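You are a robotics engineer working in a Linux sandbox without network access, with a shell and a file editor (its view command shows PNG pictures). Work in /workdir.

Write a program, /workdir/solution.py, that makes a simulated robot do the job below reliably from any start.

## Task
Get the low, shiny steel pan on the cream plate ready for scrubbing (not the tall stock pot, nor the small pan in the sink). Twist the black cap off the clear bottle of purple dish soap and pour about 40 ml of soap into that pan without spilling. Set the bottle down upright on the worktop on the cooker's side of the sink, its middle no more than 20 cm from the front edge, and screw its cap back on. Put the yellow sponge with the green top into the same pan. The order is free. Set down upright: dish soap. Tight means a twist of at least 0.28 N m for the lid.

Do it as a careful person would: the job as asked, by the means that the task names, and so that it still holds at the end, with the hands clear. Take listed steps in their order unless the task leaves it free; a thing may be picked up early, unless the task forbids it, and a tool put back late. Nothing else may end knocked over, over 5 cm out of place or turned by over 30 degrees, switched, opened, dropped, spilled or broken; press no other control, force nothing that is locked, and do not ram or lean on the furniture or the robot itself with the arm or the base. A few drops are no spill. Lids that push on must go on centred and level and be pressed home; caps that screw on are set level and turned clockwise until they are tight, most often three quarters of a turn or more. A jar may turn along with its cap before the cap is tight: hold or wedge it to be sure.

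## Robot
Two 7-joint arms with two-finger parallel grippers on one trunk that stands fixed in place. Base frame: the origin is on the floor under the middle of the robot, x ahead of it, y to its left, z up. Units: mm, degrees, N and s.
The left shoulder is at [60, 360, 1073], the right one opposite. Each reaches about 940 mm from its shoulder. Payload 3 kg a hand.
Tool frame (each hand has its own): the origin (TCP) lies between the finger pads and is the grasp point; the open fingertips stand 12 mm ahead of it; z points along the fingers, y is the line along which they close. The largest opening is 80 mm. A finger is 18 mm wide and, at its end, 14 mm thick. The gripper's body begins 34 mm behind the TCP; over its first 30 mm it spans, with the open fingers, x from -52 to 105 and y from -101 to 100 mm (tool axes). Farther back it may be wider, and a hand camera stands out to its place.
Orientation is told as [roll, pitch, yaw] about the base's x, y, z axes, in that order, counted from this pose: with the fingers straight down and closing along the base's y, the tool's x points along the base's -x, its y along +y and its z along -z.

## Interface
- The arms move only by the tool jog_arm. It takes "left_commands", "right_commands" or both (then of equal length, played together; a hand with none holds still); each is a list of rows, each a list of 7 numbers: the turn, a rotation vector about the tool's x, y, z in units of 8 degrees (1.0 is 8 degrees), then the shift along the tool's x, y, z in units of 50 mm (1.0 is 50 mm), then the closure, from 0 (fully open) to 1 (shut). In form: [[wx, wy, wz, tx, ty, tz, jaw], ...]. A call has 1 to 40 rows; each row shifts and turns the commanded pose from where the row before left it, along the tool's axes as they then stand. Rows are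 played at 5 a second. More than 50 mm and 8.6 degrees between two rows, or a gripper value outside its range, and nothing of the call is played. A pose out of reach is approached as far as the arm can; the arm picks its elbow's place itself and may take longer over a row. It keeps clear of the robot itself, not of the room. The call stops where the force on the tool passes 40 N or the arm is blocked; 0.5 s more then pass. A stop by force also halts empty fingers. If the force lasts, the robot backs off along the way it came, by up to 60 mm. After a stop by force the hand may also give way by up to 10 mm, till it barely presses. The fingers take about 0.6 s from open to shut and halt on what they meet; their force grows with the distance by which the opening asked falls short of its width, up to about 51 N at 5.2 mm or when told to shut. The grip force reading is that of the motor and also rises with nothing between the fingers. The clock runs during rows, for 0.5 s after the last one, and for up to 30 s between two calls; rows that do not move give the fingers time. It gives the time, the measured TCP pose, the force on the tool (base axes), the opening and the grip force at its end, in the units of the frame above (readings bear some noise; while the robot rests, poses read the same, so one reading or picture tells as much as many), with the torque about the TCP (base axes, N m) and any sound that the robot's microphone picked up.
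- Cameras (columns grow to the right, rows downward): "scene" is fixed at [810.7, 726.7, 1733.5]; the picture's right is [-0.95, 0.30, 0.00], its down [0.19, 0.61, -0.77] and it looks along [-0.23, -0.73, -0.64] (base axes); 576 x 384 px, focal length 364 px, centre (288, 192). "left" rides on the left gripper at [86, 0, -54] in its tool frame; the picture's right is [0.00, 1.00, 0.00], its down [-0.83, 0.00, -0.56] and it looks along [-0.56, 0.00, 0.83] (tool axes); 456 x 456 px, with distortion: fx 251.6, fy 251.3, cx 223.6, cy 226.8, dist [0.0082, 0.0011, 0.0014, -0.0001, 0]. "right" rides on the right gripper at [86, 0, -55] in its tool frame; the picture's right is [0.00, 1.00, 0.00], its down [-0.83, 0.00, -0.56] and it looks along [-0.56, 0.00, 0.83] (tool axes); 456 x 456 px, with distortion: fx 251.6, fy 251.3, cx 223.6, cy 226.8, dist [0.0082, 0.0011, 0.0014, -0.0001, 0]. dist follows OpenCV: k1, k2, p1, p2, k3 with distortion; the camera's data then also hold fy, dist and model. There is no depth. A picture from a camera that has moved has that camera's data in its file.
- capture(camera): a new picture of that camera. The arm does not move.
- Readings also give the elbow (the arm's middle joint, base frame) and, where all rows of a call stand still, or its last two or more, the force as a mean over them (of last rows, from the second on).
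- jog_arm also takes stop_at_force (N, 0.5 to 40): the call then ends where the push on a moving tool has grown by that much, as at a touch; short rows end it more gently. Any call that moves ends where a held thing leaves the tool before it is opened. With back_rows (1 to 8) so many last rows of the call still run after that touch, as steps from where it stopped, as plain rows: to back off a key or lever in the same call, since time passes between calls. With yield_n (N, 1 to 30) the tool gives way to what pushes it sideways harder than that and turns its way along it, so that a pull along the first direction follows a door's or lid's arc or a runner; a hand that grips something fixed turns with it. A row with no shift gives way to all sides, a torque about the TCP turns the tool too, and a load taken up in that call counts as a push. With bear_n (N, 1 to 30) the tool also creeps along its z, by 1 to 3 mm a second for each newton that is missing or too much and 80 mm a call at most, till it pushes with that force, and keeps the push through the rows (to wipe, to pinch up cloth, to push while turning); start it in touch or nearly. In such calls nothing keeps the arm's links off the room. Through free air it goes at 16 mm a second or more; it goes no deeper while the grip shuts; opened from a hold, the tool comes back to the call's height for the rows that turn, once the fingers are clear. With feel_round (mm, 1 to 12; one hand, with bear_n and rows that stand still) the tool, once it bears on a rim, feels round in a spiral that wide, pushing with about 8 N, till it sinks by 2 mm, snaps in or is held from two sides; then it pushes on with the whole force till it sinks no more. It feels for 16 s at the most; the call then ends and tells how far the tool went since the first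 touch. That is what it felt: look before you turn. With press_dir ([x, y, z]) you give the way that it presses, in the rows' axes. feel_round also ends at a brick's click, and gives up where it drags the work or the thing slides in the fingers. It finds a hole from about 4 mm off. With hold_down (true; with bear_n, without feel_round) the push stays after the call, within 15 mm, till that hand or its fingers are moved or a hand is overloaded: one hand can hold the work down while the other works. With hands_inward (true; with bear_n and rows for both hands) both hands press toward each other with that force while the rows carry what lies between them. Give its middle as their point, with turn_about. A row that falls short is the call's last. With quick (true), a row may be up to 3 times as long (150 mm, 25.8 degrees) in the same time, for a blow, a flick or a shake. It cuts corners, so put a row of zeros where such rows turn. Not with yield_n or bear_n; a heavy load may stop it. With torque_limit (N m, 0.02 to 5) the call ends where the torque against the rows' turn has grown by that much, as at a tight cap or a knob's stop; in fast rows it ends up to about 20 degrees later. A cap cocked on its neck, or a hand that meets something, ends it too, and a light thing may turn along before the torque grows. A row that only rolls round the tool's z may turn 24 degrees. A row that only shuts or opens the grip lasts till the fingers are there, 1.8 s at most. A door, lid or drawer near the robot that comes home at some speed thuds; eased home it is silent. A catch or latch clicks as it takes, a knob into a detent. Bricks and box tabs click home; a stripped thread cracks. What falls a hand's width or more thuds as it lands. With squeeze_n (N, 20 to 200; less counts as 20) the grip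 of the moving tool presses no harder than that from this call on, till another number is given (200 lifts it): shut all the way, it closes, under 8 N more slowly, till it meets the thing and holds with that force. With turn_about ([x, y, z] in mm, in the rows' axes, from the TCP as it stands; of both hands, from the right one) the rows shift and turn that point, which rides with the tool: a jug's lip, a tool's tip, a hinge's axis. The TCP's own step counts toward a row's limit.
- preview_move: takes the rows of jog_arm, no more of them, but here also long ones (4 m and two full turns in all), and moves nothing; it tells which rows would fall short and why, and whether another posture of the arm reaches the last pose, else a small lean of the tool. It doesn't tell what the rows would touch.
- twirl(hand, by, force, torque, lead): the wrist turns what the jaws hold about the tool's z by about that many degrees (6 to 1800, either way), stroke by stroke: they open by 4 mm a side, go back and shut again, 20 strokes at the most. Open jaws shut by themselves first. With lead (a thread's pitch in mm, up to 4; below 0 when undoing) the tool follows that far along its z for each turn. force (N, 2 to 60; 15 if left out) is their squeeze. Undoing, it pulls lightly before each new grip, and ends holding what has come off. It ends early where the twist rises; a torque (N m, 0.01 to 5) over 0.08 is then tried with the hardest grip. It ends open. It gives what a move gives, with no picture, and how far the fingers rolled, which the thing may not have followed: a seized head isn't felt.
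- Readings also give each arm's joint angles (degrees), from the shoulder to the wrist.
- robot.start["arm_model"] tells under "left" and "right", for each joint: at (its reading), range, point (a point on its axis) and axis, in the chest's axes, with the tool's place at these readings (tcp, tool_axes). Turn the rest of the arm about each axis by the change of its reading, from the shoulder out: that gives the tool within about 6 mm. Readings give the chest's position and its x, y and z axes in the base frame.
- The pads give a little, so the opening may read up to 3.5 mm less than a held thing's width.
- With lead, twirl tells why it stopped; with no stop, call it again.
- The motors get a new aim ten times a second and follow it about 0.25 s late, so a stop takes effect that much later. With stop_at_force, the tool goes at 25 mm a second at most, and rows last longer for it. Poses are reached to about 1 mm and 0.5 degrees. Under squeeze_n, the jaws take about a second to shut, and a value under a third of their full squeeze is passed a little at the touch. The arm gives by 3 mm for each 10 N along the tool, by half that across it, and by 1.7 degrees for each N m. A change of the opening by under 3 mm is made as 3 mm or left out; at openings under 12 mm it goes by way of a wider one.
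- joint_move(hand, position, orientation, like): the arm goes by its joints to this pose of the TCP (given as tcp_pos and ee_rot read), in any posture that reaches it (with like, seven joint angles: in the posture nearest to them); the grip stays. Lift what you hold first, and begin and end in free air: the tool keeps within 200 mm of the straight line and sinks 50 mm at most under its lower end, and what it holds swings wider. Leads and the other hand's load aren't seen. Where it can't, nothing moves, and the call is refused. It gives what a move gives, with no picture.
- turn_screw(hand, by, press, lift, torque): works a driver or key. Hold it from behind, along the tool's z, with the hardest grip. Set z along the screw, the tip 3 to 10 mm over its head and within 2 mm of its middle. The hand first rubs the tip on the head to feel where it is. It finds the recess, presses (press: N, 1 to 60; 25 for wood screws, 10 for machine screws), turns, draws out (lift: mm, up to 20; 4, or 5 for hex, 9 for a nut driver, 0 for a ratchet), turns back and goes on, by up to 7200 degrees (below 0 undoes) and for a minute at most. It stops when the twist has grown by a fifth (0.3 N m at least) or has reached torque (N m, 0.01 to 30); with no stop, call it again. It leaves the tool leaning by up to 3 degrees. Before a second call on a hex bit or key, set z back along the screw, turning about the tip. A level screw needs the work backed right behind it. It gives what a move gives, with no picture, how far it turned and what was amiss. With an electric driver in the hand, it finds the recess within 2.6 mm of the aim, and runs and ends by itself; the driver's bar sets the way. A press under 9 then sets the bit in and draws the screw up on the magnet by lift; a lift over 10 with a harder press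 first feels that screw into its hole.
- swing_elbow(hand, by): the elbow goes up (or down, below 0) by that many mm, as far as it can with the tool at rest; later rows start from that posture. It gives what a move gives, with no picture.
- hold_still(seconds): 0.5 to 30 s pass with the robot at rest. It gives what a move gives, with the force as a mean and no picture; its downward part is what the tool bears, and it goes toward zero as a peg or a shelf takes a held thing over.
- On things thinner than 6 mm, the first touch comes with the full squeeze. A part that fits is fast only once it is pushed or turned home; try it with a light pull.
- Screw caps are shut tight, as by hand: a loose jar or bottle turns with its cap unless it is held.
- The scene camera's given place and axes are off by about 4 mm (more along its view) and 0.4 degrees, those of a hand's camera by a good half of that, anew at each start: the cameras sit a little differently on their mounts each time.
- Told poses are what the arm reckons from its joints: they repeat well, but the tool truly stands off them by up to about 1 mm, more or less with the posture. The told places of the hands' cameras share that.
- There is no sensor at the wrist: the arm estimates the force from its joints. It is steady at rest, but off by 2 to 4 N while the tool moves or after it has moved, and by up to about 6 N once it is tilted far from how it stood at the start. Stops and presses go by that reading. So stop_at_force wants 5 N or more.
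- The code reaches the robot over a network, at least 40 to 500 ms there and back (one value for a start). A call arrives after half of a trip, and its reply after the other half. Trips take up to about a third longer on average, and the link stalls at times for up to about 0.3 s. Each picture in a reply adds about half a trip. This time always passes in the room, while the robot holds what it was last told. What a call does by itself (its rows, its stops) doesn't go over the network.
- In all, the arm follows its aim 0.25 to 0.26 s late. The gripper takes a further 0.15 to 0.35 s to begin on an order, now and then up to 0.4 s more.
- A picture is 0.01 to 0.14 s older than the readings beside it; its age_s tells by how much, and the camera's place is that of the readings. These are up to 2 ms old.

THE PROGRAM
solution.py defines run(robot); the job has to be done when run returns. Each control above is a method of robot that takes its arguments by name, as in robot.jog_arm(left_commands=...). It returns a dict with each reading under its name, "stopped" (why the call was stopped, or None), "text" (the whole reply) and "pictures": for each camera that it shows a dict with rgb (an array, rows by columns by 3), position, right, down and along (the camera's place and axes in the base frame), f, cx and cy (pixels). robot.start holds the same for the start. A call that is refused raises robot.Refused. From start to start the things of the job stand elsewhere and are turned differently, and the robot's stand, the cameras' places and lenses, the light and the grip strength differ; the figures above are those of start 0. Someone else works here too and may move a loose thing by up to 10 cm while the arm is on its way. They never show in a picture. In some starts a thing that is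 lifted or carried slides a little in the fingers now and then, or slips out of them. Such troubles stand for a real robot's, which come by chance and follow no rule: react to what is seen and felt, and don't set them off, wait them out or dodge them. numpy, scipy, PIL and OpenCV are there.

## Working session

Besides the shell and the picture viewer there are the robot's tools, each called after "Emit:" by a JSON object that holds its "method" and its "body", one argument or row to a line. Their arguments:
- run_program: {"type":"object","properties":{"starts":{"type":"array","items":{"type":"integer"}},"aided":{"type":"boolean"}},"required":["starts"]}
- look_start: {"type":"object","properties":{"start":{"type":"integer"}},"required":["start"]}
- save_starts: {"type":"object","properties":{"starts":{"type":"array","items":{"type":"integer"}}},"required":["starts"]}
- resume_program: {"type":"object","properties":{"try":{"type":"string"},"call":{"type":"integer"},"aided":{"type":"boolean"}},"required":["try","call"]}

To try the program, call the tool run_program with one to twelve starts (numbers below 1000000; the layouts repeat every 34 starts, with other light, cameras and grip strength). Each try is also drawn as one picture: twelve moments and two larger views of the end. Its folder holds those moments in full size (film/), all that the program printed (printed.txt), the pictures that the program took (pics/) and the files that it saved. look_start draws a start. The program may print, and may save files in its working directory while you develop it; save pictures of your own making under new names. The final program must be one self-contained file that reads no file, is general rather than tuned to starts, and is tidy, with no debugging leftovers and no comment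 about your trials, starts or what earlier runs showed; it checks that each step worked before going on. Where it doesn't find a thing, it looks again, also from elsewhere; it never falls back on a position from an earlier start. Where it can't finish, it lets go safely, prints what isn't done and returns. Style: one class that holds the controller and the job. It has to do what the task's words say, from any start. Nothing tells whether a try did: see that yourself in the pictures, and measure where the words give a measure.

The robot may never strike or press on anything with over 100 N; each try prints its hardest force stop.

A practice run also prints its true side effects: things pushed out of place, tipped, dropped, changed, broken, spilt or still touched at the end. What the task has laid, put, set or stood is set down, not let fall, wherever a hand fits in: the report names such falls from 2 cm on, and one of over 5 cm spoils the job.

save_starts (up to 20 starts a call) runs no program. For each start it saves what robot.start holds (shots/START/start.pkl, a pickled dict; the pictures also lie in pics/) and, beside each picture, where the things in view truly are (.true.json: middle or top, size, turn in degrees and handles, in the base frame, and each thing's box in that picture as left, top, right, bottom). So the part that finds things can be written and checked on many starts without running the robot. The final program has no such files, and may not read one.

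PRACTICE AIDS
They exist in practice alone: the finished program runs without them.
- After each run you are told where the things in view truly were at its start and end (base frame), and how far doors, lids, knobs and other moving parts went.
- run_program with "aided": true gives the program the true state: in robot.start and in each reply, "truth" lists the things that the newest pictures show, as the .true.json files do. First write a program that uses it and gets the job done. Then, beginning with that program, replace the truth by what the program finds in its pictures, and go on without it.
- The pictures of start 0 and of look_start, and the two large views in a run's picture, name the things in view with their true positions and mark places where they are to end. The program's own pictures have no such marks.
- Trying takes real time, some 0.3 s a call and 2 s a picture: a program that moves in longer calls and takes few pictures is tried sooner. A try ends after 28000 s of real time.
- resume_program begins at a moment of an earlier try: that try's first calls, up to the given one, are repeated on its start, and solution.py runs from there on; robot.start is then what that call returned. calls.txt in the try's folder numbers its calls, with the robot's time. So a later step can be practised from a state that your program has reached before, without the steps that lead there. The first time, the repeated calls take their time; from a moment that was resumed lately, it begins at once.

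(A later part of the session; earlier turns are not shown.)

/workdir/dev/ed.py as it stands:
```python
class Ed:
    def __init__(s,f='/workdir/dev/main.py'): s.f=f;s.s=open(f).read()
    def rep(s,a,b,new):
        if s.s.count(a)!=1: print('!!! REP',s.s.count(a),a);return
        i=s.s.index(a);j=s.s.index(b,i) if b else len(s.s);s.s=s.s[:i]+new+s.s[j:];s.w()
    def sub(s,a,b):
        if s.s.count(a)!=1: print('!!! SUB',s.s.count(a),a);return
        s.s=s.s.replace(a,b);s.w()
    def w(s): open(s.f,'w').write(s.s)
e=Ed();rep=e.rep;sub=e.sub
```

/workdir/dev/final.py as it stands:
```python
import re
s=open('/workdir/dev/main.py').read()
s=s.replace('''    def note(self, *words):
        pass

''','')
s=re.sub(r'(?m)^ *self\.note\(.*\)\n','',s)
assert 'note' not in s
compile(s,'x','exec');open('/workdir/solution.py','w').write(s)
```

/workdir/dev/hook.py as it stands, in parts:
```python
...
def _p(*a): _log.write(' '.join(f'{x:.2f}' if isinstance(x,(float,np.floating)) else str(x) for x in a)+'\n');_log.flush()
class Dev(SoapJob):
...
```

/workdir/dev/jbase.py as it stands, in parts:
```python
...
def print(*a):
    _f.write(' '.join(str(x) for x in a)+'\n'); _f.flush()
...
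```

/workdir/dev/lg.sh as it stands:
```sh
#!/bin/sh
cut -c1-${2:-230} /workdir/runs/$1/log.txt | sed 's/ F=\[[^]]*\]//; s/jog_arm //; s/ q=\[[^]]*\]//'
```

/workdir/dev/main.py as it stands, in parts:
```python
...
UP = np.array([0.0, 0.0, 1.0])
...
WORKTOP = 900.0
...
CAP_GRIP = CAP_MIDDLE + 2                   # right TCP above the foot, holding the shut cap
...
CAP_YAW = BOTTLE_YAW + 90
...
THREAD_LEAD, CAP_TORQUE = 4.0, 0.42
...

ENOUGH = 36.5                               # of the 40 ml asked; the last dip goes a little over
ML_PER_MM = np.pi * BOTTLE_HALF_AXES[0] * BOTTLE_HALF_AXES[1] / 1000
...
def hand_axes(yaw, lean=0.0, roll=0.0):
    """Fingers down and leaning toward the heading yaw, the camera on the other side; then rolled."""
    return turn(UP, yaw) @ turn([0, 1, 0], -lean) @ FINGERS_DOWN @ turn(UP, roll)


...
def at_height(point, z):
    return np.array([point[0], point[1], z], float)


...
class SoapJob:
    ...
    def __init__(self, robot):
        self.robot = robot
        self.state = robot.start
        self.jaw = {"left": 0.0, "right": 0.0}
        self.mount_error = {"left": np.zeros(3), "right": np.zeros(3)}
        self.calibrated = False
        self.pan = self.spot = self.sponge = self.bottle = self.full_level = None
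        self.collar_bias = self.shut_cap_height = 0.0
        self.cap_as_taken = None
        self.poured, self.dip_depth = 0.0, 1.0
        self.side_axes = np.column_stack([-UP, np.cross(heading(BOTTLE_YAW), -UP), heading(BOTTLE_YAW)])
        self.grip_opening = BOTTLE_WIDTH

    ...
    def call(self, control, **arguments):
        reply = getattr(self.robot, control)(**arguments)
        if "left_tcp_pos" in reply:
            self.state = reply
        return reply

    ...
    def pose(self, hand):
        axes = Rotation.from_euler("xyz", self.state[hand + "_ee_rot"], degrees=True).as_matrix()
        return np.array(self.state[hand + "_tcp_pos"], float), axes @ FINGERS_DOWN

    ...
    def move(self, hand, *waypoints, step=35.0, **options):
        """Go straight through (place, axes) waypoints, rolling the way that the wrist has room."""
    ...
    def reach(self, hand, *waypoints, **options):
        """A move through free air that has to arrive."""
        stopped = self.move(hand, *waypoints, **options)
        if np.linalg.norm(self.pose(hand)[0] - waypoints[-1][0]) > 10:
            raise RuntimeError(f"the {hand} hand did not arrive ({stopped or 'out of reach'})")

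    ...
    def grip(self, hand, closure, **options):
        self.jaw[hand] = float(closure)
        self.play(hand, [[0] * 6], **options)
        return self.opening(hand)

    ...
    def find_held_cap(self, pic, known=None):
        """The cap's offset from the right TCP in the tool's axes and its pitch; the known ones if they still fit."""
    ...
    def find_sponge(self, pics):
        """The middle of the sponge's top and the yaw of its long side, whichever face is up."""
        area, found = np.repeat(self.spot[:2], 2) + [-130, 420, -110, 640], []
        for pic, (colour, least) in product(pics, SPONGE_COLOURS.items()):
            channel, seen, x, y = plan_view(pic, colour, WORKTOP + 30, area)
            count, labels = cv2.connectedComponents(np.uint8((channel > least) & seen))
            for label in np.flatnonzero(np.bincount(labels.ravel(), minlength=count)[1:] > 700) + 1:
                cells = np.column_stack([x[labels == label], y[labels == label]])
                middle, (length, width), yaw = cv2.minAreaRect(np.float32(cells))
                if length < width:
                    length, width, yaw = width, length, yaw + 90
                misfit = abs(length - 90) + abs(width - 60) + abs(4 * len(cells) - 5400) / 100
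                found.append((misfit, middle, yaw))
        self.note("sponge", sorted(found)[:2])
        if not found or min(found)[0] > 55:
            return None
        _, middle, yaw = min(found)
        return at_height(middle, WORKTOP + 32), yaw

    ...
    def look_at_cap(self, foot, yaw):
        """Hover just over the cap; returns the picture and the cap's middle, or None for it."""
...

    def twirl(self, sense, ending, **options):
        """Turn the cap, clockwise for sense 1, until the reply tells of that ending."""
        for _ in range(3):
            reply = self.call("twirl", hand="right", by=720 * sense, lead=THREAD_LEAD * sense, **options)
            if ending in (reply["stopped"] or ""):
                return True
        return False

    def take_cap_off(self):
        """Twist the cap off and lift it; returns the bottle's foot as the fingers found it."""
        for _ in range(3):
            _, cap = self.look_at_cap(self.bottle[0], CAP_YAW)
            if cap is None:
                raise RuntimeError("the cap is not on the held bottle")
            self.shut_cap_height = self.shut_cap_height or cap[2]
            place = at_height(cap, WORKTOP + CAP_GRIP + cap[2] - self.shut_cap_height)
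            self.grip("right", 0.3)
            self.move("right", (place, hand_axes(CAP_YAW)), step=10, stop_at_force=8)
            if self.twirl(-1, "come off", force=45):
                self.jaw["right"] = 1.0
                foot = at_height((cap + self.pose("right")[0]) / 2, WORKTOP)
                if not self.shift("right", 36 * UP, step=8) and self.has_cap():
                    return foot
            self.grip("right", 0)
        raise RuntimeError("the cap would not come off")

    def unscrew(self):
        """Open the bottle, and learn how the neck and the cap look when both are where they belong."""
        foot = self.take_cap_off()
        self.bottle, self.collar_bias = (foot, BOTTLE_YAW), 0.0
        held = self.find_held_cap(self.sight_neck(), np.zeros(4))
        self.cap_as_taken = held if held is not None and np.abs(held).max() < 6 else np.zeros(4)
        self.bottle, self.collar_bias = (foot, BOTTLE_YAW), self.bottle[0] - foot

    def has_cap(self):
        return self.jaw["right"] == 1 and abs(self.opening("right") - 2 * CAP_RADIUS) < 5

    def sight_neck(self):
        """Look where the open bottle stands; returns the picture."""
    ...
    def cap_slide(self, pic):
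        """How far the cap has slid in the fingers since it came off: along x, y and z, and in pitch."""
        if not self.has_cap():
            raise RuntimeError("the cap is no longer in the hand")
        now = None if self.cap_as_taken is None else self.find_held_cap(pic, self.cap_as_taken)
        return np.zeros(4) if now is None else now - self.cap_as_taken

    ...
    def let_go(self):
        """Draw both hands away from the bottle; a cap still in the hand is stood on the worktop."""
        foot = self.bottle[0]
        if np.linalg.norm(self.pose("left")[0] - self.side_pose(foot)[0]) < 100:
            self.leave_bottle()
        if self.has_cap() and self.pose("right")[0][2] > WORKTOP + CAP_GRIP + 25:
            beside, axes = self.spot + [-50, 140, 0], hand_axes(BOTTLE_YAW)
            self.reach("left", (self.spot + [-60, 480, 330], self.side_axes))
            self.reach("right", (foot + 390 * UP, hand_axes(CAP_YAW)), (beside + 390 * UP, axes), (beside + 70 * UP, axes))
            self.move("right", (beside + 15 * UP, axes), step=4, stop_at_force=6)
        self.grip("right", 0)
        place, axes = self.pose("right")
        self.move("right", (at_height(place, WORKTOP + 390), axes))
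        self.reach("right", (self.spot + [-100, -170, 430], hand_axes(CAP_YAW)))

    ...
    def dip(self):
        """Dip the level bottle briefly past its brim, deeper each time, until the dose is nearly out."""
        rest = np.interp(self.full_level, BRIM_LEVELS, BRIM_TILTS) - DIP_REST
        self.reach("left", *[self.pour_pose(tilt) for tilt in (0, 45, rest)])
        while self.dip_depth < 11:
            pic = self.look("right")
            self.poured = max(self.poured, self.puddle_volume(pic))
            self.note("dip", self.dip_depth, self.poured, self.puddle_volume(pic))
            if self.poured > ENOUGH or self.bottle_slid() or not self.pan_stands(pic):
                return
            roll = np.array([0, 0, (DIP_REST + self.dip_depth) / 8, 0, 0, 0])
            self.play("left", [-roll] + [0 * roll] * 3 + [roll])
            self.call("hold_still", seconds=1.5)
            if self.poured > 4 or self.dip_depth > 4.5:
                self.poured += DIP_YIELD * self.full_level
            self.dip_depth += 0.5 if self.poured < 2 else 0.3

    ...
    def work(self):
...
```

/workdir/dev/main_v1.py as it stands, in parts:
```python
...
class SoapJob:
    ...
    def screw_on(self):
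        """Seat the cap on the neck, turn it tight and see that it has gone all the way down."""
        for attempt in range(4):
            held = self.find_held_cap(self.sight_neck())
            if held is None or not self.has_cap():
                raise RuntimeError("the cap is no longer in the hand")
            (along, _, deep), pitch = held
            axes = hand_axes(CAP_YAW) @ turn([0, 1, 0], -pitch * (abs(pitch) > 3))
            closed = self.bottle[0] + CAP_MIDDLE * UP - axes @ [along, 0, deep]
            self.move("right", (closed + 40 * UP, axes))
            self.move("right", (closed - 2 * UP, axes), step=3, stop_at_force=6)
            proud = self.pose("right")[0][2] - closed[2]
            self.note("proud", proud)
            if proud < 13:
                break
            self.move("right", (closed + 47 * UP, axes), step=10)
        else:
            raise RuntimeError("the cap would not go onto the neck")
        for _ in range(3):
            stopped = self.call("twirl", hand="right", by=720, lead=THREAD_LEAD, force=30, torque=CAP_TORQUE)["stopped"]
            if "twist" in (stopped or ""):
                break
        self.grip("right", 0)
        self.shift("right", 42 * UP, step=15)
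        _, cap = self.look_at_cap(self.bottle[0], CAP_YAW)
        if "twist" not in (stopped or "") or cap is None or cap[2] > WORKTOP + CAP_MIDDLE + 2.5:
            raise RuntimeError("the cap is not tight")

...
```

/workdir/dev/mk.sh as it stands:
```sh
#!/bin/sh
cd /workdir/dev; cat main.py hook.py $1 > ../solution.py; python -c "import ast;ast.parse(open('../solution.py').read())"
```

```bash
cd /workdir/dev; python - <<'E'
from ed import *
sub('held = self.find_held_cap(self.sight_neck(), np.zeros(4))','held = self.find_held_cap(self.sight_neck())')
sub('np.abs(held).max() < 6 else','np.abs(held).max() < 6.5 else')
sub('''        now = None if self.cap_as_taken is None else self.find_held_cap(pic, self.cap_as_taken)
''','''        now = self.find_held_cap(pic, self.cap_as_taken)
''')
sub('        self.cap_as_taken = None\n','        self.cap_as_taken = np.zeros(4)\n')
sub('min(found)[0] > 55','min(found)[0] > 38')
sub('[-130, 420, -110, 640]','[-130, 380, -110, 640]')
sub('''            self.reach("right", (foot + 390 * UP, hand_axes(CAP_YAW)), (beside + 390 * UP, axes), (beside + 70 * UP, axes))
''','''            self.reach("right", (foot + 390 * UP, hand_axes(CAP_YAW)), (beside + 390 * UP, axes),
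                       (beside + 70 * UP, axes))
''')
E
cat > x5.py <<'E'
class Dev2(Dev):
    done=False
    def shift(s,hand,off,**k):
        import sys
        if sys._getframe(1).f_code.co_name=='take_cap_off' and not s.done:
            s.done=True
            Dev.shift(s,hand,12*UP,**k)
            s.grip('right',0.4);s.call('hold_still',seconds=1)
            s.jaw['right']=1.0
            return 'left the tool'
        return Dev.shift(s,hand,off,**k)
def run(robot):
    job=Dev2(robot)
    try: job.work()
    except Exception as e:
        _p(_tb.format_exc());print('FAILED',repr(e)[:300])
E
sh mk.sh x5.py; awk 'length>120{print FILENAME": "FNR": "length}' main.py; python -m pyflakes main.py
```

```text
main.py: 423: 122
python3.13: No module named pyflakes
```

Emit:
{"method": "run_program", "body": {
  "starts": [41],
  "aided": true
}}

```text
start 41: the program ran to its end; ended at 251 s after 74 calls; force stops 0; side effects: none; picture: runs/024_start41/film.png
truly, at the start (base frame, mm): dish soap bottle middle [680.0, -130.0, 1051.0], turned -90.0 degrees; steel pan middle [895.0, 87.0, 956.0], turned -90.0 degrees; sink bench top [660.0, 130.0, 900.0], turned -90.0 degrees; sponge middle [596.0, 76.0, 916.0]; lid middle [680.0, -130.0, 1189.0], turned -90.0 degrees
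truly, at the end (base frame, mm): dish soap bottle middle [632.0, -138.0, 1051.0], turned -67.0 degrees; steel pan middle [895.0, 87.0, 956.0], turned -90.0 degrees; sink bench top [660.0, 130.0, 900.0], turned -90.0 degrees; sponge middle [875.0, 94.0, 930.0]; lid middle [632.0, -138.0, 1193.0], turned -43.0 degrees; spoon middle [725.0, 40.0, 904.0], turned -70.0 degrees; stock pot middle [910.0, 378.0, 1047.0], turned -46.0 degrees; dinner plate middle [893.0, 84.0, 912.0], turned -90.0 degrees; dinner plate middle [895.0, 352.0, 919.0], turned -90.0 degrees; dinner plate middle [895.0, 352.0, 912.0], turned -90.0 degrees
truly, parts that move: cold tap turns from 0 (shut) to 90 (open) degrees: 0 at the start, 0 to 0 on the way, 0 at the end; tap spout turns from -70 (shut) to 70 (open) degrees: 22 at the start, 22 to 22 on the way, 22 at the end
Not done: opening the bottle and pouring (the cap would not come off).
```

```bash
cd /workdir/dev; ./lg.sh 024_start41 260 | sed -n '20,90p'
```

```text
[8] place_bottle r t=13.7 p=[681.2, -128.7, 1190.3] r=[-0.1, 0.1, 0.4] o=80.1  
[9] place_bottle r t=15.2 p=[681.3, -129.3, 1189.6] r=[0.0, 0.1, 0.4] o=32.9  
[10] place_bottle r t=16.8 p=[629.2, -129.4, 1203.3] r=[-0.2, -0.4, 14.7] o=32.9  
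[11] place_bottle r t=18.3 p=[629.0, -127.9, 1189.6] r=[0.1, 0.2, 15.2] o=32.9  
[12] place_bottle r t=19.8 p=[628.3, -128.8, 1189.8] r=[0.1, 0.2, 15.2] o=80.1  
[13] place_bottle r t=20.9 p=[628.5, -128.4, 1230.1] r=[0.1, 0.2, 15.2] o=80.1  
[14] look_at_cap r t=23.3 p=[629.2, -128.2, 1231.6] r=[0.0, -0.1, 75.3] o=80.1  
[15] look_at_cap capture right #3
          truth dish soap bottle [628.0, -130.0, 1051.0] -75.00 0
          truth lid [628.0, -130.0, 1189.0] -75.00 0
       cap [ 627.44 -128.4  1188.02] 0.55
       yaw [103.94  57.51  -2.66  -4.94] 0.61
[16] look_at_cap r t=26.7 p=[627.2, -128.1, 1230.3] r=[-0.1, -0.2, 13.4] o=80.1  
[17] look_at_cap capture right #4
       cap [ 628.37 -128.9  1189.65] 0.68
[18] measure_level r t=31.7 p=[603.3, -279.6, 1017.9] r=[0.2, -44.8, 75.5] o=80.1  
[19] measure_level capture right #5
       level [ 1.5  -2.86 52.26] 0.65
[20] measure_level r t=35.6 p=[649.5, -289.7, 1239.4] r=[0.1, -0.2, 29.5] o=80.1  
[21] hold_bottle joint_move l t=40.0 p=[597.3, -11.5, 1127.7] r=[-35.2, -90.0, -39.9] o=80.1  
[22] hold_bottle l t=41.5 p=[604.1, -41.0, 1058.3] r=[-56.8, -90.0, -18.4] o=80.1  
[23] look_at_cap r t=43.1 p=[628.4, -128.8, 1270.4] r=[-0.3, 0.0, 15.0] o=80.1  
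[24] look_at_cap r t=44.2 p=[628.3, -128.6, 1231.2] r=[0.3, 0.3, 15.2] o=80.1  
[25] look_at_cap capture right #6
       cap [ 628.75 -128.73 1189.55] 0.64
[26] hold_bottle l t=46.3 p=[619.1, -89.2, 1048.3] r=[-43.4, -90.0, -31.3] o=80.1  
[27] clasp l t=48.2 p=[623.6, -113.3, 1047.3] r=[-47.7, -90.0, -27.1] o=80.1  
[28] clasp l t=50.0 p=[623.6, -113.1, 1047.5] r=[-27.0, -90.0, -48.1] o=58.4  
[29] look_at_cap r t=50.9 p=[628.6, -128.8, 1231.3] r=[-0.2, 0.0, 15.2] o=80.1  
[30] look_at_cap capture right #7
          truth dish soap bottle [628.0, -130.0, 1052.0] -75.00 0
          truth lid [629.0, -130.0, 1190.0] -75.00 0
       cap [ 629.54 -128.51 1189.54] 0.63
[31] take_cap_off r t=52.8 p=[628.6, -128.8, 1231.1] r=[-0.2, 0.1, 15.2] o=56.0  
[32] take_cap_off r t=55.1 p=[629.3, -128.3, 1190.8] r=[0.0, -0.3, 14.7] o=56.0  
[33] take_cap_off twirl r t=86.9 p=[627.3, -130.5, 1199.7] r=[-0.1, -0.1, -144.7] o=32.9 !! it has come off its thread and is still held 
       ['fingers rolled: -381.0', 'strokes: 4']
          truth lid [629.0, -130.0, 1199.0] -53.00 0
[34] take_cap_off r t=88.0 p=[627.5, -130.6, 1212.3] r=[-0.1, -0.1, -144.7] o=32.9  
[35] take_cap_off r t=89.4 p=[627.5, -130.6, 1212.1] r=[-0.1, -0.2, -144.7] o=47.9  
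[37] take_cap_off r t=92.4 p=[627.5, -130.6, 1212.1] r=[-0.1, -0.2, -144.7] o=80.1  
[38] look_at_cap r t=98.4 p=[628.9, -127.6, 1231.0] r=[0.0, -0.2, 15.1] o=80.1  
[39] look_at_cap capture right #8
          truth lid [629.0, -130.0, 1193.0] -53.00 0
       cap [ 629.34 -129.69 1192.81] 0.75
[40] take_cap_off r t=100.4 p=[628.9, -127.9, 1230.9] r=[0.0, -0.1, 15.3] o=56.0  
[41] take_cap_off r t=102.5 p=[629.7, -130.3, 1194.2] r=[0.0, -0.1, 14.8] o=56.0  
[42] take_cap_off twirl r t=116.6 p=[630.7, -131.0, 1194.6] r=[-0.2, 0.0, 37.7] o=50.8 !! it turns too hard, or the strokes slip, at about 1.30 N m 
       ['fingers rolled: -21.0', 'strokes: 2', 'strokes slip, at about 1.30 N m']
          truth dish soap bottle [630.0, -134.0, 1052.0] -67.00 0
          truth lid [630.0, -134.0, 1193.0] -43.00 0
[43] take_cap_off twirl r t=129.6 p=[631.2, -132.1, 1194.9] r=[-0.2, -0.1, 43.6] o=50.0 !! it turns too hard, or the strokes slip, at about 1.17 N m 
       ['fingers rolled: -7.0', 'strokes: 2', 'strokes slip, at about 1.17 N m']
          truth dish soap bottle [630.0, -135.0, 1052.0] -68.00 0
          truth lid [630.0, -134.0, 1193.0] -44.00 0
[44] take_cap_off twirl r t=143.6 p=[631.7, -132.4, 1194.9] r=[0.0, 0.1, 64.7] o=50.8 !! it turns too hard, or the strokes slip, at about 1.23 N m 
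       ['fingers rolled: -21.0', 'strokes: 2', 'strokes slip, at about 1.23 N m']
          truth dish soap bottle [631.0, -135.0, 1052.0] -67.00 0
          truth lid [631.0, -135.0, 1193.0] -44.00 0
[45] take_cap_off r t=144.8 p=[631.7, -132.4, 1194.9] r=[0.0, 0.1, 64.7] o=79.8  
[46] look_at_cap r t=146.9 p=[627.9, -128.2, 1232.0] r=[-0.1, -0.3, 14.9] o=79.8  
[47] look_at_cap capture right #9
       cap [ 631.35 -134.52 1192.76] 0.77
[48] take_cap_off r t=149.0 p=[628.0, -128.5, 1231.8] r=[-0.1, -0.2, 15.1] o=55.6  
[49] take_cap_off r t=151.2 p=[631.8, -134.9, 1193.7] r=[0.2, 0.0, 14.8] o=55.6  
[50] take_cap_off twirl r t=174.4 p=[632.2, -135.8, 1194.3] r=[-0.2, 0.4, -11.4] o=50.8 !! it turns too hard, or the strokes slip, at about 1.29 N m 
       ['fingers rolled: -33.0', 'strokes: 3', 'strokes slip, at about 1.29 N m']
          truth dish soap bottle [631.0, -137.0, 1052.0] -67.00 0
          truth lid [631.0, -136.0, 1193.0] -43.00 0
[51] take_cap_off twirl r t=197.0 p=[632.4, -136.9, 1194.6] r=[-0.1, 0.8, -37.7] o=50.8 !! it turns too hard, or the strokes slip, at about 1.28 N m 
       ['fingers rolled: -33.0', 'strokes: 3', 'strokes slip, at about 1.28 N m']
```

```bash
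cd /workdir; sed -n '38,44p' runs/024_start41/calls.txt | cut -c1-200; cat > solution.py <<'E'
def run(robot):
    def show(tag,r):
        lid=[t['centre'] for t in r.get('truth') or [] if t['name']=='lid']
        print(tag,r['right_tcp_pos'],r['right_force'],r['right_opening'],r['stopped'],lid)
    show('grip',robot.jog_arm(right_commands=[[0]*6+[1]]))
    show('lift',robot.jog_arm(right_commands=[[0,0,0,0,0,-0.08,1]]*5,stop_at_force=10))
E
```

```text
38 98.4 s jog_arm
39 98.6 s capture
40 100.4 s jog_arm
41 102.5 s jog_arm
42 116.6 s twirl
43 129.6 s twirl
44 143.6 s twirl
```

Emit:
{"method": "resume_program", "body": {
  "try": "024_start41",
  "call": 41,
  "aided": true
}}

```text
start 41: the program ran to its end; ended at 106 s after 2 calls; force stops 0; side effects: dish soap is still touched; dish soap/cap is still touched; picture: runs/025_start41/film.png
truly, at the start (base frame, mm): dish soap bottle middle [680.0, -130.0, 1051.0], turned -90.0 degrees; steel pan middle [895.0, 87.0, 956.0], turned -90.0 degrees; sink bench top [660.0, 130.0, 900.0], turned -90.0 degrees; sponge middle [596.0, 76.0, 916.0]; lid middle [680.0, -130.0, 1189.0], turned -90.0 degrees
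truly, at the end (base frame, mm): dish soap bottle middle [628.0, -130.0, 1052.0], turned -75.0 degrees; steel pan middle [895.0, 87.0, 956.0], turned -90.0 degrees; sink bench top [660.0, 130.0, 900.0], turned -90.0 degrees; sponge middle [596.0, 76.0, 916.0]; lid middle [629.0, -131.0, 1212.0], turned -53.0 degrees; spoon middle [725.0, 40.0, 904.0], turned -70.0 degrees; spoon middle [828.0, -100.0, 904.0], turned -28.0 degrees; dinner plate middle [893.0, 84.0, 912.0], turned -90.0 degrees; mug middle [991.0, -141.0, 953.0], turned -18.0 degrees; brown jar middle [885.0, -310.0, 815.0], turned -90.0 degrees
truly, parts that move: cold tap turns from 0 (shut) to 90 (open) degrees: 0 at the start, 0 to 0 on the way, 0 at the end; tap spout turns from -70 (shut) to 70 (open) degrees: 22 at the start, 22 to 22 on the way, 22 at the end
grip [629.8, -130.3, 1194.2] [0.7, 0.7, 1.5] 32.9 None [[629.0, -131.0, 1193.0]]
lift [629.7, -130.3, 1213.9] [-0.5, -0.1, -0.6] 32.9 None [[629.0, -131.0, 1212.0]]
```

```bash
cd /workdir; grep -h " twirl " runs/0[12]*/log.txt | sed 's/^\[[0-9]*\] \([a-z_]*\) .*q=\[[^]]*\]/\1/' | sed 's/[0-9]\.[0-9]*/N/g' | cut -c1-160 | sort | uniq -c | sort -rn; grep -l "too hard" runs/*/log.txt
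```

```text
     43 unscrew !! it has come off its thread and is still held 
     41 screw_on !! the twist at the wrist rose to the torque asked for 
      6 take_cap_off !! it turns too hard, or the strokes slip, at about N N m 
      1 take_cap_off !! it has come off its thread and is still held 
      1 screw_on !! the force on the tool passed its limit at 40 N (the readings are from after the  
runs/024_start41/log.txt
```

```bash
cd /workdir; grep -l "screw_on twirl.*passed its limit" runs/*/log.txt; cd dev; python - <<'E'
from ed import *
rep('''    def twirl(self, sense''','''    def unscrew(self):''','''    def twirl(self, sense, ending, **options):
        """Turn the cap, clockwise for sense 1, until it stops; tells whether it was with that ending."""
        for _ in range(3):
            reply = self.call("twirl", hand="right", by=720 * sense, lead=THREAD_LEAD * sense, **options)
            if reply["stopped"]:
                return ending in reply["stopped"]
        return False

    def take_cap_off(self):
        """Twist the cap off and lift it, again if it drops back; returns the bottle's foot as the fingers found it."""
        loose = False
        for _ in range(3):
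            _, cap = self.look_at_cap(self.bottle[0], CAP_YAW)
            if cap is None:
                raise RuntimeError("the cap is not on the held bottle")
            self.shut_cap_height = self.shut_cap_height or cap[2]
            place = at_height(cap, WORKTOP + CAP_GRIP + cap[2] - self.shut_cap_height)
            self.grip("right", 0.3)
            self.move("right", (place, hand_axes(CAP_YAW)), step=10, stop_at_force=8)
            if loose:
                self.grip("right", 1)
            else:
                loose = self.twirl(-1, "come off", force=45)
            if loose:
                self.jaw["right"] = 1.0
                foot = at_height((cap + self.pose("right")[0]) / 2, WORKTOP)
                if not self.shift("right", 36 * UP, step=8) and self.has_cap():
                    return foot
            self.grip("right", 0)
        raise RuntimeError("the cap would not come off")

''')
E
sh mk.sh x5.py; awk 'length>120{print FILENAME": "FNR": "length}' main.py
```

```text
runs/010_start1/log.txt
main.py: 423: 122
```

```bash
cd /workdir; grep -B8 -A10 "screw_on twirl.*passed its limit" runs/010_start1/log.txt | cut -c1-260
```

```text
[82] sight_neck capture right #22
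          truth dish soap bottle [581.0, -135.0, 1052.0] 105.00 0
          truth lid [581.0, -134.0, 1234.0] -73.00 0
       collar [ 577.54 -136.68] 0.71
       held cap [ 3.26 -0.68 -1.68  1.28] 0.72
[83] screw_on jog_arm r t=151.6 p=[584.1, -135.0, 1227.8] r=[0.2, -0.2, 14.9] F=[-2.6, 0.2, -0.1] o=33.0 q=[14  2  9 93  0 85  8]  
[84] screw_on jog_arm r t=155.2 p=[584.1, -134.3, 1190.4] r=[-0.3, -0.3, 14.9] F=[-1.8, 0.8, 5.0] o=33.0 q=[ 14   1   9 100  -1  79   9]  
       proud 3.08
[85] screw_on twirl r t=160.7 p=[583.2, -134.3, 1192.1] r=[0.0, -0.3, -63.0] F=[-0.3, -1.4, -0.6] o=33.0 q=[15  1  9 99  0 80 87] !! the force on the tool passed its limit at 40 N (the readings are from after the  
       ['fingers rolled: 62.0', 'strokes: 2']
          truth dish soap bottle [582.0, -135.0, 1052.0] 105.00 0
          truth lid [583.0, -134.0, 1193.0] -151.00 0
[86] screw_on twirl r t=198.0 p=[582.5, -134.1, 1190.0] r=[-0.6, 0.0, 84.0] F=[-0.4, -0.1, -1.4] o=51.2 q=[ 13   1  11 100   0  79 -60] !! the twist at the wrist rose to the torque asked for 
       ['fingers rolled: 245.0', 'strokes: 4']
          truth dish soap bottle [582.0, -134.0, 1052.0] 105.00 0
          truth lid [583.0, -134.0, 1190.0] -55.00 0
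[87] screw_on jog_arm r t=199.2 p=[582.6, -134.2, 1190.0] r=[-0.6, 0.0, 84.0] F=[-0.5, -0.3, -1.4] o=80.1 q=[ 13   1  11 100   0  79 -60]  
[88] screw_on jog_arm r t=200.4 p=[582.6, -134.4, 1231.7] r=[-0.5, 0.0, 84.0] F=[-2.0, -0.7, -1.1] o=80.1 q=[ 13   1  11  93   0  85 -60]  
[89] look_at_cap jog_arm r t=203.0 p=[580.7, -134.9, 1231.1] r=[-0.1, 0.0, 14.9] F=[-0.5, 0.6, -0.7] o=80.1 q=[13  1 10 93  0 85  9]  
```

Emit:
{"method": "run_program", "body": {
  "starts": [42],
  "aided": true
}}

```text
start 42: the program ran to its end; ended at 267 s after 129 calls; force stops 0; side effects: sponge was let fall 2 cm into its place; picture: runs/026_start42/film.png
truly, at the start (base frame, mm): dish soap bottle middle [580.0, -230.0, 1051.0], turned -90.0 degrees; steel pan middle [795.0, -13.0, 956.0], turned -90.0 degrees; sink bench top [560.0, 30.0, 900.0], turned -90.0 degrees; sponge middle [506.0, 16.0, 916.0]; lid middle [580.0, -230.0, 1189.0], turned -90.0 degrees
truly, at the end (base frame, mm): dish soap bottle middle [534.0, -238.0, 1051.0], turned -75.0 degrees; steel pan middle [795.0, -13.0, 956.0], turned -90.0 degrees; sink bench top [560.0, 30.0, 900.0], turned -90.0 degrees; sponge middle [786.0, -5.0, 931.0]; lid middle [534.0, -238.0, 1190.0], turned 27.0 degrees; stock pot middle [810.0, 278.0, 1047.0], turned -46.0 degrees; spoon middle [625.0, -60.0, 904.0], turned -70.0 degrees; dinner plate middle [793.0, -16.0, 912.0], turned -90.0 degrees; dinner plate middle [795.0, 252.0, 919.0], turned -90.0 degrees; dinner plate middle [795.0, 252.0, 912.0], turned -90.0 degrees
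truly, parts that move: cold tap turns from 0 (shut) to 90 (open) degrees: 0 at the start, 0 to 0 on the way, 0 at the end; tap spout turns from -70 (shut) to 70 (open) degrees: 22 at the start, 22 to 22 on the way, 22 at the end
Poured 37 ml.
```

```bash
cd /workdir/dev; python - <<'E'
from ed import *
sub('''            reply = self.call("twirl", hand="right", by=720 * sense, lead=THREAD_LEAD * sense, **options)
            if reply["stopped"]:
                return ending in reply["stopped"]
''','''            reply = self.call("twirl", hand="right", by=720 * sense, lead=THREAD_LEAD * sense, **options)
            stopped = reply["stopped"] or ""
            if ending in stopped or "too hard" in stopped:
                return ending in stopped
''')
sub('"""Turn the cap, clockwise for sense 1, until it stops; tells whether it was with that ending."""','"""Turn the cap, clockwise for sense 1, until the reply tells of that ending; a jam is not forced."""')
sub('ENOUGH = 36.5 ','ENOUGH = 37.0 ')
E
python final.py; cd ..; grep -n "note\|truth\|open(" solution.py; awk 'length>120{print FILENAME": "FNR": "length}' solution.py; wc solution.py; python - <<'E'
import ast,re
s=open('/workdir/solution.py').read()
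t=ast.parse(s)
names=set()
for n in ast.walk(t):
    if isinstance(n,(ast.FunctionDef,)): names.add(n.name)
    if isinstance(n,ast.Name) and isinstance(n.ctx,ast.Store): names.add(n.id)
    if isinstance(n,ast.Attribute) and isinstance(n.ctx,ast.Store): names.add(n.attr)
    if isinstance(n,ast.alias): names.add(n.asname or n.name)
print([n for n in names if len(re.findall(r'\b'+n+r'\b',s))<2])
# unused locals
for f in ast.walk(t):
    if isinstance(f,ast.FunctionDef):
        st={n.id for n in ast.walk(f) if isinstance(n,ast.Name) and isinstance(n.ctx,ast.Store)}|{a.arg for a in f.args.args}
        ld={n.id for n in ast.walk(f) if isinstance(n,ast.Name) and isinstance(n.ctx,ast.Load)}
        if st-ld-{'_'}: print(f.name,st-ld-{'_'})
E
```

```text
  850  5170 43843 solution.py
['run', '__init__']
find_pan {'self'}
```

Emit:
{"method": "run_program", "body": {
  "starts": [1020,2041,3062,4083,5104,6125,7146,8167,9188,10209]
}}

```text
start 1020: the program ran to its end; ended at 363 s after 146 calls; force stops 0; side effects: none; picture: runs/027_start1020/film.png
truly, at the start (base frame, mm): dish soap bottle middle [580.0, -180.0, 1051.0], turned -90.0 degrees; steel pan middle [795.0, 37.0, 956.0], turned -90.0 degrees; sink bench top [560.0, 80.0, 900.0], turned -90.0 degrees; sponge middle [503.0, 159.0, 916.0]; lid middle [580.0, -180.0, 1189.0], turned -90.0 degrees
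truly, at the end (base frame, mm): dish soap bottle middle [538.0, -183.0, 1051.0], turned -75.0 degrees; steel pan middle [795.0, 37.0, 956.0], turned -90.0 degrees; sink bench top [560.0, 80.0, 900.0], turned -90.0 degrees; sponge middle [781.0, 43.0, 930.0]; lid middle [538.0, -183.0, 1190.0], turned -153.0 degrees; spoon middle [625.0, -10.0, 904.0], turned -70.0 degrees; stock pot middle [810.0, 328.0, 1047.0], turned -46.0 degrees; dinner plate middle [793.0, 34.0, 912.0], turned -90.0 degrees; dinner plate middle [795.0, 302.0, 919.0], turned -90.0 degrees; dinner plate middle [795.0, 302.0, 912.0], turned -90.0 degrees
truly, parts that move: cold tap turns from 0 (shut) to 90 (open) degrees: 0 at the start, 0 to 0 on the way, 0 at the end; sink window lock turns from 0 (shut) to 90 (open) degrees: 0 at the start, 0 to 0 on the way, 0 at the end
Poured 40 ml.

start 2041: the program ran to its end; ended at 325 s after 144 calls; force stops 0; side effects: sponge was let fall 2 cm into its place; picture: runs/027_start2041/film.png
truly, at the start (base frame, mm): dish soap bottle middle [622.0, -126.0, 1051.0], turned 69.0 degrees; steel pan middle [845.0, 87.0, 956.0], turned -90.0 degrees; sink bench top [610.0, 130.0, 900.0], turned -90.0 degrees; sponge middle [563.0, 147.0, 916.0]; lid middle [622.0, -126.0, 1189.0], turned 69.0 degrees
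truly, at the end (base frame, mm): dish soap bottle middle [586.0, -138.0, 1051.0], turned 106.0 degrees; steel pan middle [845.0, 87.0, 956.0], turned -90.0 degrees; sink bench top [610.0, 130.0, 900.0], turned -90.0 degrees; sponge middle [835.0, 93.0, 931.0]; lid middle [586.0, -138.0, 1189.0], turned 16.0 degrees; spoon middle [675.0, 40.0, 904.0], turned -70.0 degrees; stock pot middle [860.0, 378.0, 1047.0], turned -46.0 degrees; dinner plate middle [843.0, 84.0, 912.0], turned -90.0 degrees; dinner plate middle [845.0, 352.0, 919.0], turned -90.0 degrees; dinner plate middle [845.0, 352.0, 912.0], turned -90.0 degrees
truly, parts that move: cold tap turns from 0 (shut) to 90 (open) degrees: 0 at the start, 0 to 0 on the way, 0 at the end
Poured 40 ml.

start 3062: the program ran to its end; ended at 335 s after 149 calls; force stops 0; side effects: none; picture: runs/027_start3062/film.png
truly, at the start (base frame, mm): dish soap bottle middle [663.0, -253.0, 1051.0], turned 52.0 degrees; steel pan middle [895.0, -13.0, 956.0], turned -90.0 degrees; sink bench top [660.0, 30.0, 900.0], turned -90.0 degrees; sponge middle [588.0, 119.0, 916.0]; lid middle [663.0, -253.0, 1189.0], turned 52.0 degrees
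truly, at the end (base frame, mm): dish soap bottle middle [635.0, -232.0, 1051.0], turned 105.0 degrees; steel pan middle [895.0, -13.0, 956.0], turned -90.0 degrees; sink bench top [660.0, 30.0, 900.0], turned -90.0 degrees; sponge middle [880.0, -14.0, 930.0]; lid middle [635.0, -232.0, 1190.0], turned 20.0 degrees; spoon middle [725.0, -60.0, 904.0], turned -70.0 degrees; stock pot middle [910.0, 278.0, 1047.0], turned -46.0 degrees; dinner plate middle [893.0, -16.0, 912.0], turned -90.0 degrees; dinner plate middle [895.0, 252.0, 919.0], turned -90.0 degrees; dinner plate middle [895.0, 252.0, 912.0], turned -90.0 degrees
truly, parts that move: cold tap turns from 0 (shut) to 90 (open) degrees: 0 at the start, 0 to 0 on the way, 0 at the end; tap spout turns from -70 (shut) to 70 (open) degrees: 22 at the start, 22 to 22 on the way, 22 at the end; sink window lock turns from 0 (shut) to 90 (open) degrees: 0 at the start, 0 to 0 on the way, 0 at the end
Poured 43 ml.

start 4083: the program ran to its end; ended at 348 s after 162 calls; force stops 0; side effects: sponge was let fall 2 cm into its place; picture: runs/027_start4083/film.png
truly, at the start (base frame, mm): dish soap bottle middle [661.0, -173.0, 1051.0], turned -101.0 degrees; steel pan middle [895.0, 37.0, 956.0], turned -90.0 degrees; sink bench top [660.0, 80.0, 900.0], turned -90.0 degrees; sponge middle [601.0, 45.0, 916.0]; lid middle [661.0, -173.0, 1189.0], turned -101.0 degrees
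truly, at the end (base frame, mm): dish soap bottle middle [631.0, -183.0, 1051.0], turned -74.0 degrees; steel pan middle [895.0, 37.0, 956.0], turned -90.0 degrees; sink bench top [660.0, 80.0, 900.0], turned -90.0 degrees; sponge middle [882.0, 40.0, 930.0]; lid middle [631.0, -183.0, 1189.0], turned -165.0 degrees; spoon middle [725.0, -10.0, 904.0], turned -70.0 degrees; stock pot middle [910.0, 328.0, 1047.0], turned -46.0 degrees; dinner plate middle [893.0, 34.0, 912.0], turned -90.0 degrees; dinner plate middle [895.0, 302.0, 919.0], turned -90.0 degrees; dinner plate middle [895.0, 302.0, 912.0], turned -90.0 degrees
truly, parts that move: cold tap turns from 0 (shut) to 90 (open) degrees: 0 at the start, 0 to 0 on the way, 0 at the end; tap spout turns from -70 (shut) to 70 (open) degrees: 22 at the start, 22 to 22 on the way, 22 at the end; sink window lock turns from 0 (shut) to 90 (open) degrees: 0 at the start, 0 to 0 on the way, 0 at the end
Poured 42 ml.

start 5104: the program ran to its end; ended at 320 s after 144 calls; force stops 0; side effects: sponge was let fall 2 cm into its place; picture: runs/027_start5104/film.png
truly, at the start (base frame, mm): dish soap bottle middle [614.0, -132.0, 1051.0], turned -1.0 degrees; steel pan middle [845.0, 87.0, 956.0], turned -90.0 degrees; sink bench top [610.0, 130.0, 900.0], turned -90.0 degrees; sponge middle [547.0, 396.0, 916.0]; lid middle [614.0, -132.0, 1189.0], turned -1.0 degrees
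truly, at the end (base frame, mm): dish soap bottle middle [594.0, -137.0, 1051.0], turned -74.0 degrees; steel pan middle [845.0, 87.0, 956.0], turned -90.0 degrees; sink bench top [610.0, 130.0, 900.0], turned -90.0 degrees; sponge middle [832.0, 90.0, 930.0]; lid middle [594.0, -137.0, 1189.0], turned -164.0 degrees; spoon middle [675.0, 40.0, 904.0], turned -70.0 degrees; stock pot middle [860.0, 378.0, 1047.0], turned -46.0 degrees; dinner plate middle [843.0, 84.0, 912.0], turned -90.0 degrees; dinner plate middle [845.0, 352.0, 919.0], turned -90.0 degrees; dinner plate middle [845.0, 352.0, 912.0], turned -90.0 degrees
truly, parts that move: cold tap turns from 0 (shut) to 90 (open) degrees: 0 at the start, 0 to 0 on the way, 0 at the end; tap spout turns from -70 (shut) to 70 (open) degrees: 22 at the start, 22 to 22 on the way, 22 at the end; sink window lock turns from 0 (shut) to 90 (open) degrees: 0 at the start, 0 to 0 on the way, 0 at the end; back right ring dial turns from 0 (shut) to 210 (open) degrees: 0 at the start, 0 to 0 on the way, 0 at the end
Poured 40 ml.

start 6125: the program ran to its end; ended at 256 s after 123 calls; force stops 0; side effects: none; picture: runs/027_start6125/film.png
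truly, at the start (base frame, mm): dish soap bottle middle [630.0, -180.0, 1051.0], turned -90.0 degrees; steel pan middle [845.0, 37.0, 956.0], turned -90.0 degrees; sink bench top [610.0, 80.0, 900.0], turned -90.0 degrees; sponge middle [546.0, 152.0, 916.0]; lid middle [630.0, -180.0, 1189.0], turned -90.0 degrees
truly, at the end (base frame, mm): dish soap bottle middle [585.0, -183.0, 1051.0], turned -75.0 degrees; steel pan middle [845.0, 37.0, 956.0], turned -90.0 degrees; sink bench top [610.0, 80.0, 900.0], turned -90.0 degrees; sponge middle [828.0, 42.0, 930.0]; lid middle [585.0, -183.0, 1189.0], turned -163.0 degrees; spoon middle [675.0, -10.0, 904.0], turned -70.0 degrees; stock pot middle [860.0, 328.0, 1047.0], turned -46.0 degrees; dinner plate middle [843.0, 34.0, 912.0], turned -90.0 degrees; dinner plate middle [845.0, 302.0, 919.0], turned -90.0 degrees; dinner plate middle [845.0, 302.0, 912.0], turned -90.0 degrees
truly, parts that move: cold tap turns from 0 (shut) to 90 (open) degrees: 0 at the start, 0 to 0 on the way, 0 at the end; tap spout turns from -70 (shut) to 70 (open) degrees: 22 at the start, 22 to 22 on the way, 22 at the end; sink window lock turns from 0 (shut) to 90 (open) degrees: 0 at the start, 0 to 0 on the way, 0 at the end; pot cupboard door turns from 0 (shut) to 100 (open) degrees: 0 at the start, 0 to 0 on the way, 0 at the end
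Poured 39 ml.

start 7146: the program ran to its end; ended at 410 s after 164 calls; force stops 0; side effects: sponge was let fall 2 cm into its place; picture: runs/027_start7146/film.png
truly, at the start (base frame, mm): dish soap bottle middle [630.0, -180.0, 1051.0], turned -90.0 degrees; steel pan middle [845.0, 37.0, 956.0], turned -90.0 degrees; sink bench top [610.0, 80.0, 900.0], turned -90.0 degrees; sponge middle [549.0, 187.0, 916.0]; lid middle [630.0, -180.0, 1189.0], turned -90.0 degrees
truly, at the end (base frame, mm): dish soap bottle middle [584.0, -184.0, 1051.0], turned -75.0 degrees; steel pan middle [845.0, 37.0, 956.0], turned -90.0 degrees; sink bench top [610.0, 80.0, 900.0], turned -90.0 degrees; sponge middle [832.0, 42.0, 931.0]; lid middle [584.0, -184.0, 1189.0], turned -165.0 degrees; spoon middle [675.0, -10.0, 904.0], turned -70.0 degrees; stock pot middle [860.0, 328.0, 1047.0], turned -46.0 degrees; dinner plate middle [843.0, 34.0, 912.0], turned -90.0 degrees; dinner plate middle [845.0, 302.0, 919.0], turned -90.0 degrees; dinner plate middle [845.0, 302.0, 912.0], turned -90.0 degrees
truly, parts that move: cold tap turns from 0 (shut) to 90 (open) degrees: 0 at the start, 0 to 0 on the way, 0 at the end; sink window lock turns from 0 (shut) to 90 (open) degrees: 0 at the start, 0 to 0 on the way, 0 at the end; pot cupboard door turns from 0 (shut) to 100 (open) degrees: 0 at the start, 0 to 0 on the way, 0 at the end
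Poured 40 ml.

start 8167: the program ran to its end; ended at 279 s after 122 calls; force stops 0; side effects: sponge was let fall 2 cm into its place; picture: runs/027_start8167/film.png
truly, at the start (base frame, mm): dish soap bottle middle [680.0, -130.0, 1051.0], turned -90.0 degrees; steel pan middle [895.0, 87.0, 956.0], turned -90.0 degrees; sink bench top [660.0, 130.0, 900.0], turned -90.0 degrees; sponge middle [596.0, 76.0, 916.0]; lid middle [680.0, -130.0, 1189.0], turned -90.0 degrees
truly, at the end (base frame, mm): dish soap bottle middle [639.0, -135.0, 1051.0], turned -76.0 degrees; steel pan middle [895.0, 87.0, 956.0], turned -90.0 degrees; sink bench top [660.0, 130.0, 900.0], turned -90.0 degrees; sponge middle [882.0, 93.0, 931.0]; lid middle [639.0, -135.0, 1189.0], turned -165.0 degrees; spoon middle [725.0, 40.0, 904.0], turned -70.0 degrees; stock pot middle [910.0, 378.0, 1047.0], turned -46.0 degrees; dinner plate middle [893.0, 84.0, 912.0], turned -90.0 degrees; dinner plate middle [895.0, 352.0, 919.0], turned -90.0 degrees; dinner plate middle [895.0, 352.0, 912.0], turned -90.0 degrees
truly, parts that move: cold tap turns from 0 (shut) to 90 (open) degrees: 0 at the start, 0 to 0 on the way, 0 at the end; tap spout turns from -70 (shut) to 70 (open) degrees: 22 at the start, 22 to 22 on the way, 22 at the end
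Poured 42 ml.

start 9188: the program ran to its end; ended at 294 s after 125 calls; force stops 0; side effects: none; picture: runs/027_start9188/film.png
truly, at the start (base frame, mm): dish soap bottle middle [580.0, -230.0, 1051.0], turned -90.0 degrees; steel pan middle [795.0, -13.0, 956.0], turned -90.0 degrees; sink bench top [560.0, 30.0, 900.0], turned -90.0 degrees; sponge middle [506.0, 16.0, 916.0]; lid middle [580.0, -230.0, 1189.0], turned -90.0 degrees
truly, at the end (base frame, mm): dish soap bottle middle [539.0, -234.0, 1051.0], turned -74.0 degrees; steel pan middle [795.0, -13.0, 956.0], turned -90.0 degrees; sink bench top [560.0, 30.0, 900.0], turned -90.0 degrees; sponge middle [777.0, -7.0, 930.0]; lid middle [539.0, -234.0, 1190.0], turned -155.0 degrees; stock pot middle [810.0, 278.0, 1047.0], turned -46.0 degrees; spoon middle [625.0, -60.0, 904.0], turned -70.0 degrees; dinner plate middle [793.0, -16.0, 912.0], turned -90.0 degrees; dinner plate middle [795.0, 252.0, 919.0], turned -90.0 degrees; dinner plate middle [795.0, 252.0, 912.0], turned -90.0 degrees
truly, parts that move: cold tap turns from 0 (shut) to 90 (open) degrees: 0 at the start, 0 to 0 on the way, 0 at the end
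Poured 41 ml.

start 10209: the program ran to its end; ended at 428 s after 198 calls; force stops 0; side effects: none; picture: runs/027_start10209/film.png
truly, at the start (base frame, mm): dish soap bottle middle [680.0, -130.0, 1051.0], turned -90.0 degrees; steel pan middle [895.0, 87.0, 956.0], turned -90.0 degrees; sink bench top [660.0, 130.0, 900.0], turned -90.0 degrees; sponge middle [589.0, 117.0, 916.0]; lid middle [680.0, -130.0, 1189.0], turned -90.0 degrees
truly, at the end (base frame, mm): dish soap bottle middle [630.0, -131.0, 1051.0], turned -75.0 degrees; steel pan middle [895.0, 87.0, 956.0], turned -90.0 degrees; sink bench top [660.0, 130.0, 900.0], turned -90.0 degrees; sponge middle [885.0, 90.0, 931.0]; lid middle [630.0, -131.0, 1190.0], turned -163.0 degrees; spoon middle [725.0, 40.0, 904.0], turned -70.0 degrees; stock pot middle [910.0, 378.0, 1047.0], turned -46.0 degrees; dinner plate middle [893.0, 84.0, 912.0], turned -90.0 degrees; dinner plate middle [895.0, 352.0, 919.0], turned -90.0 degrees; dinner plate middle [895.0, 352.0, 912.0], turned -90.0 degrees
truly, parts that move: cold tap turns from 0 (shut) to 90 (open) degrees: 0 at the start, 0 to 0 on the way, 0 at the end; tap spout turns from -70 (shut) to 70 (open) degrees: 22 at the start, 22 to 22 on the way, 22 at the end; sink window lock turns from 0 (shut) to 90 (open) degrees: 0 at the start, 0 to 0 on the way, 0 at the end
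Poured 39 ml.
```

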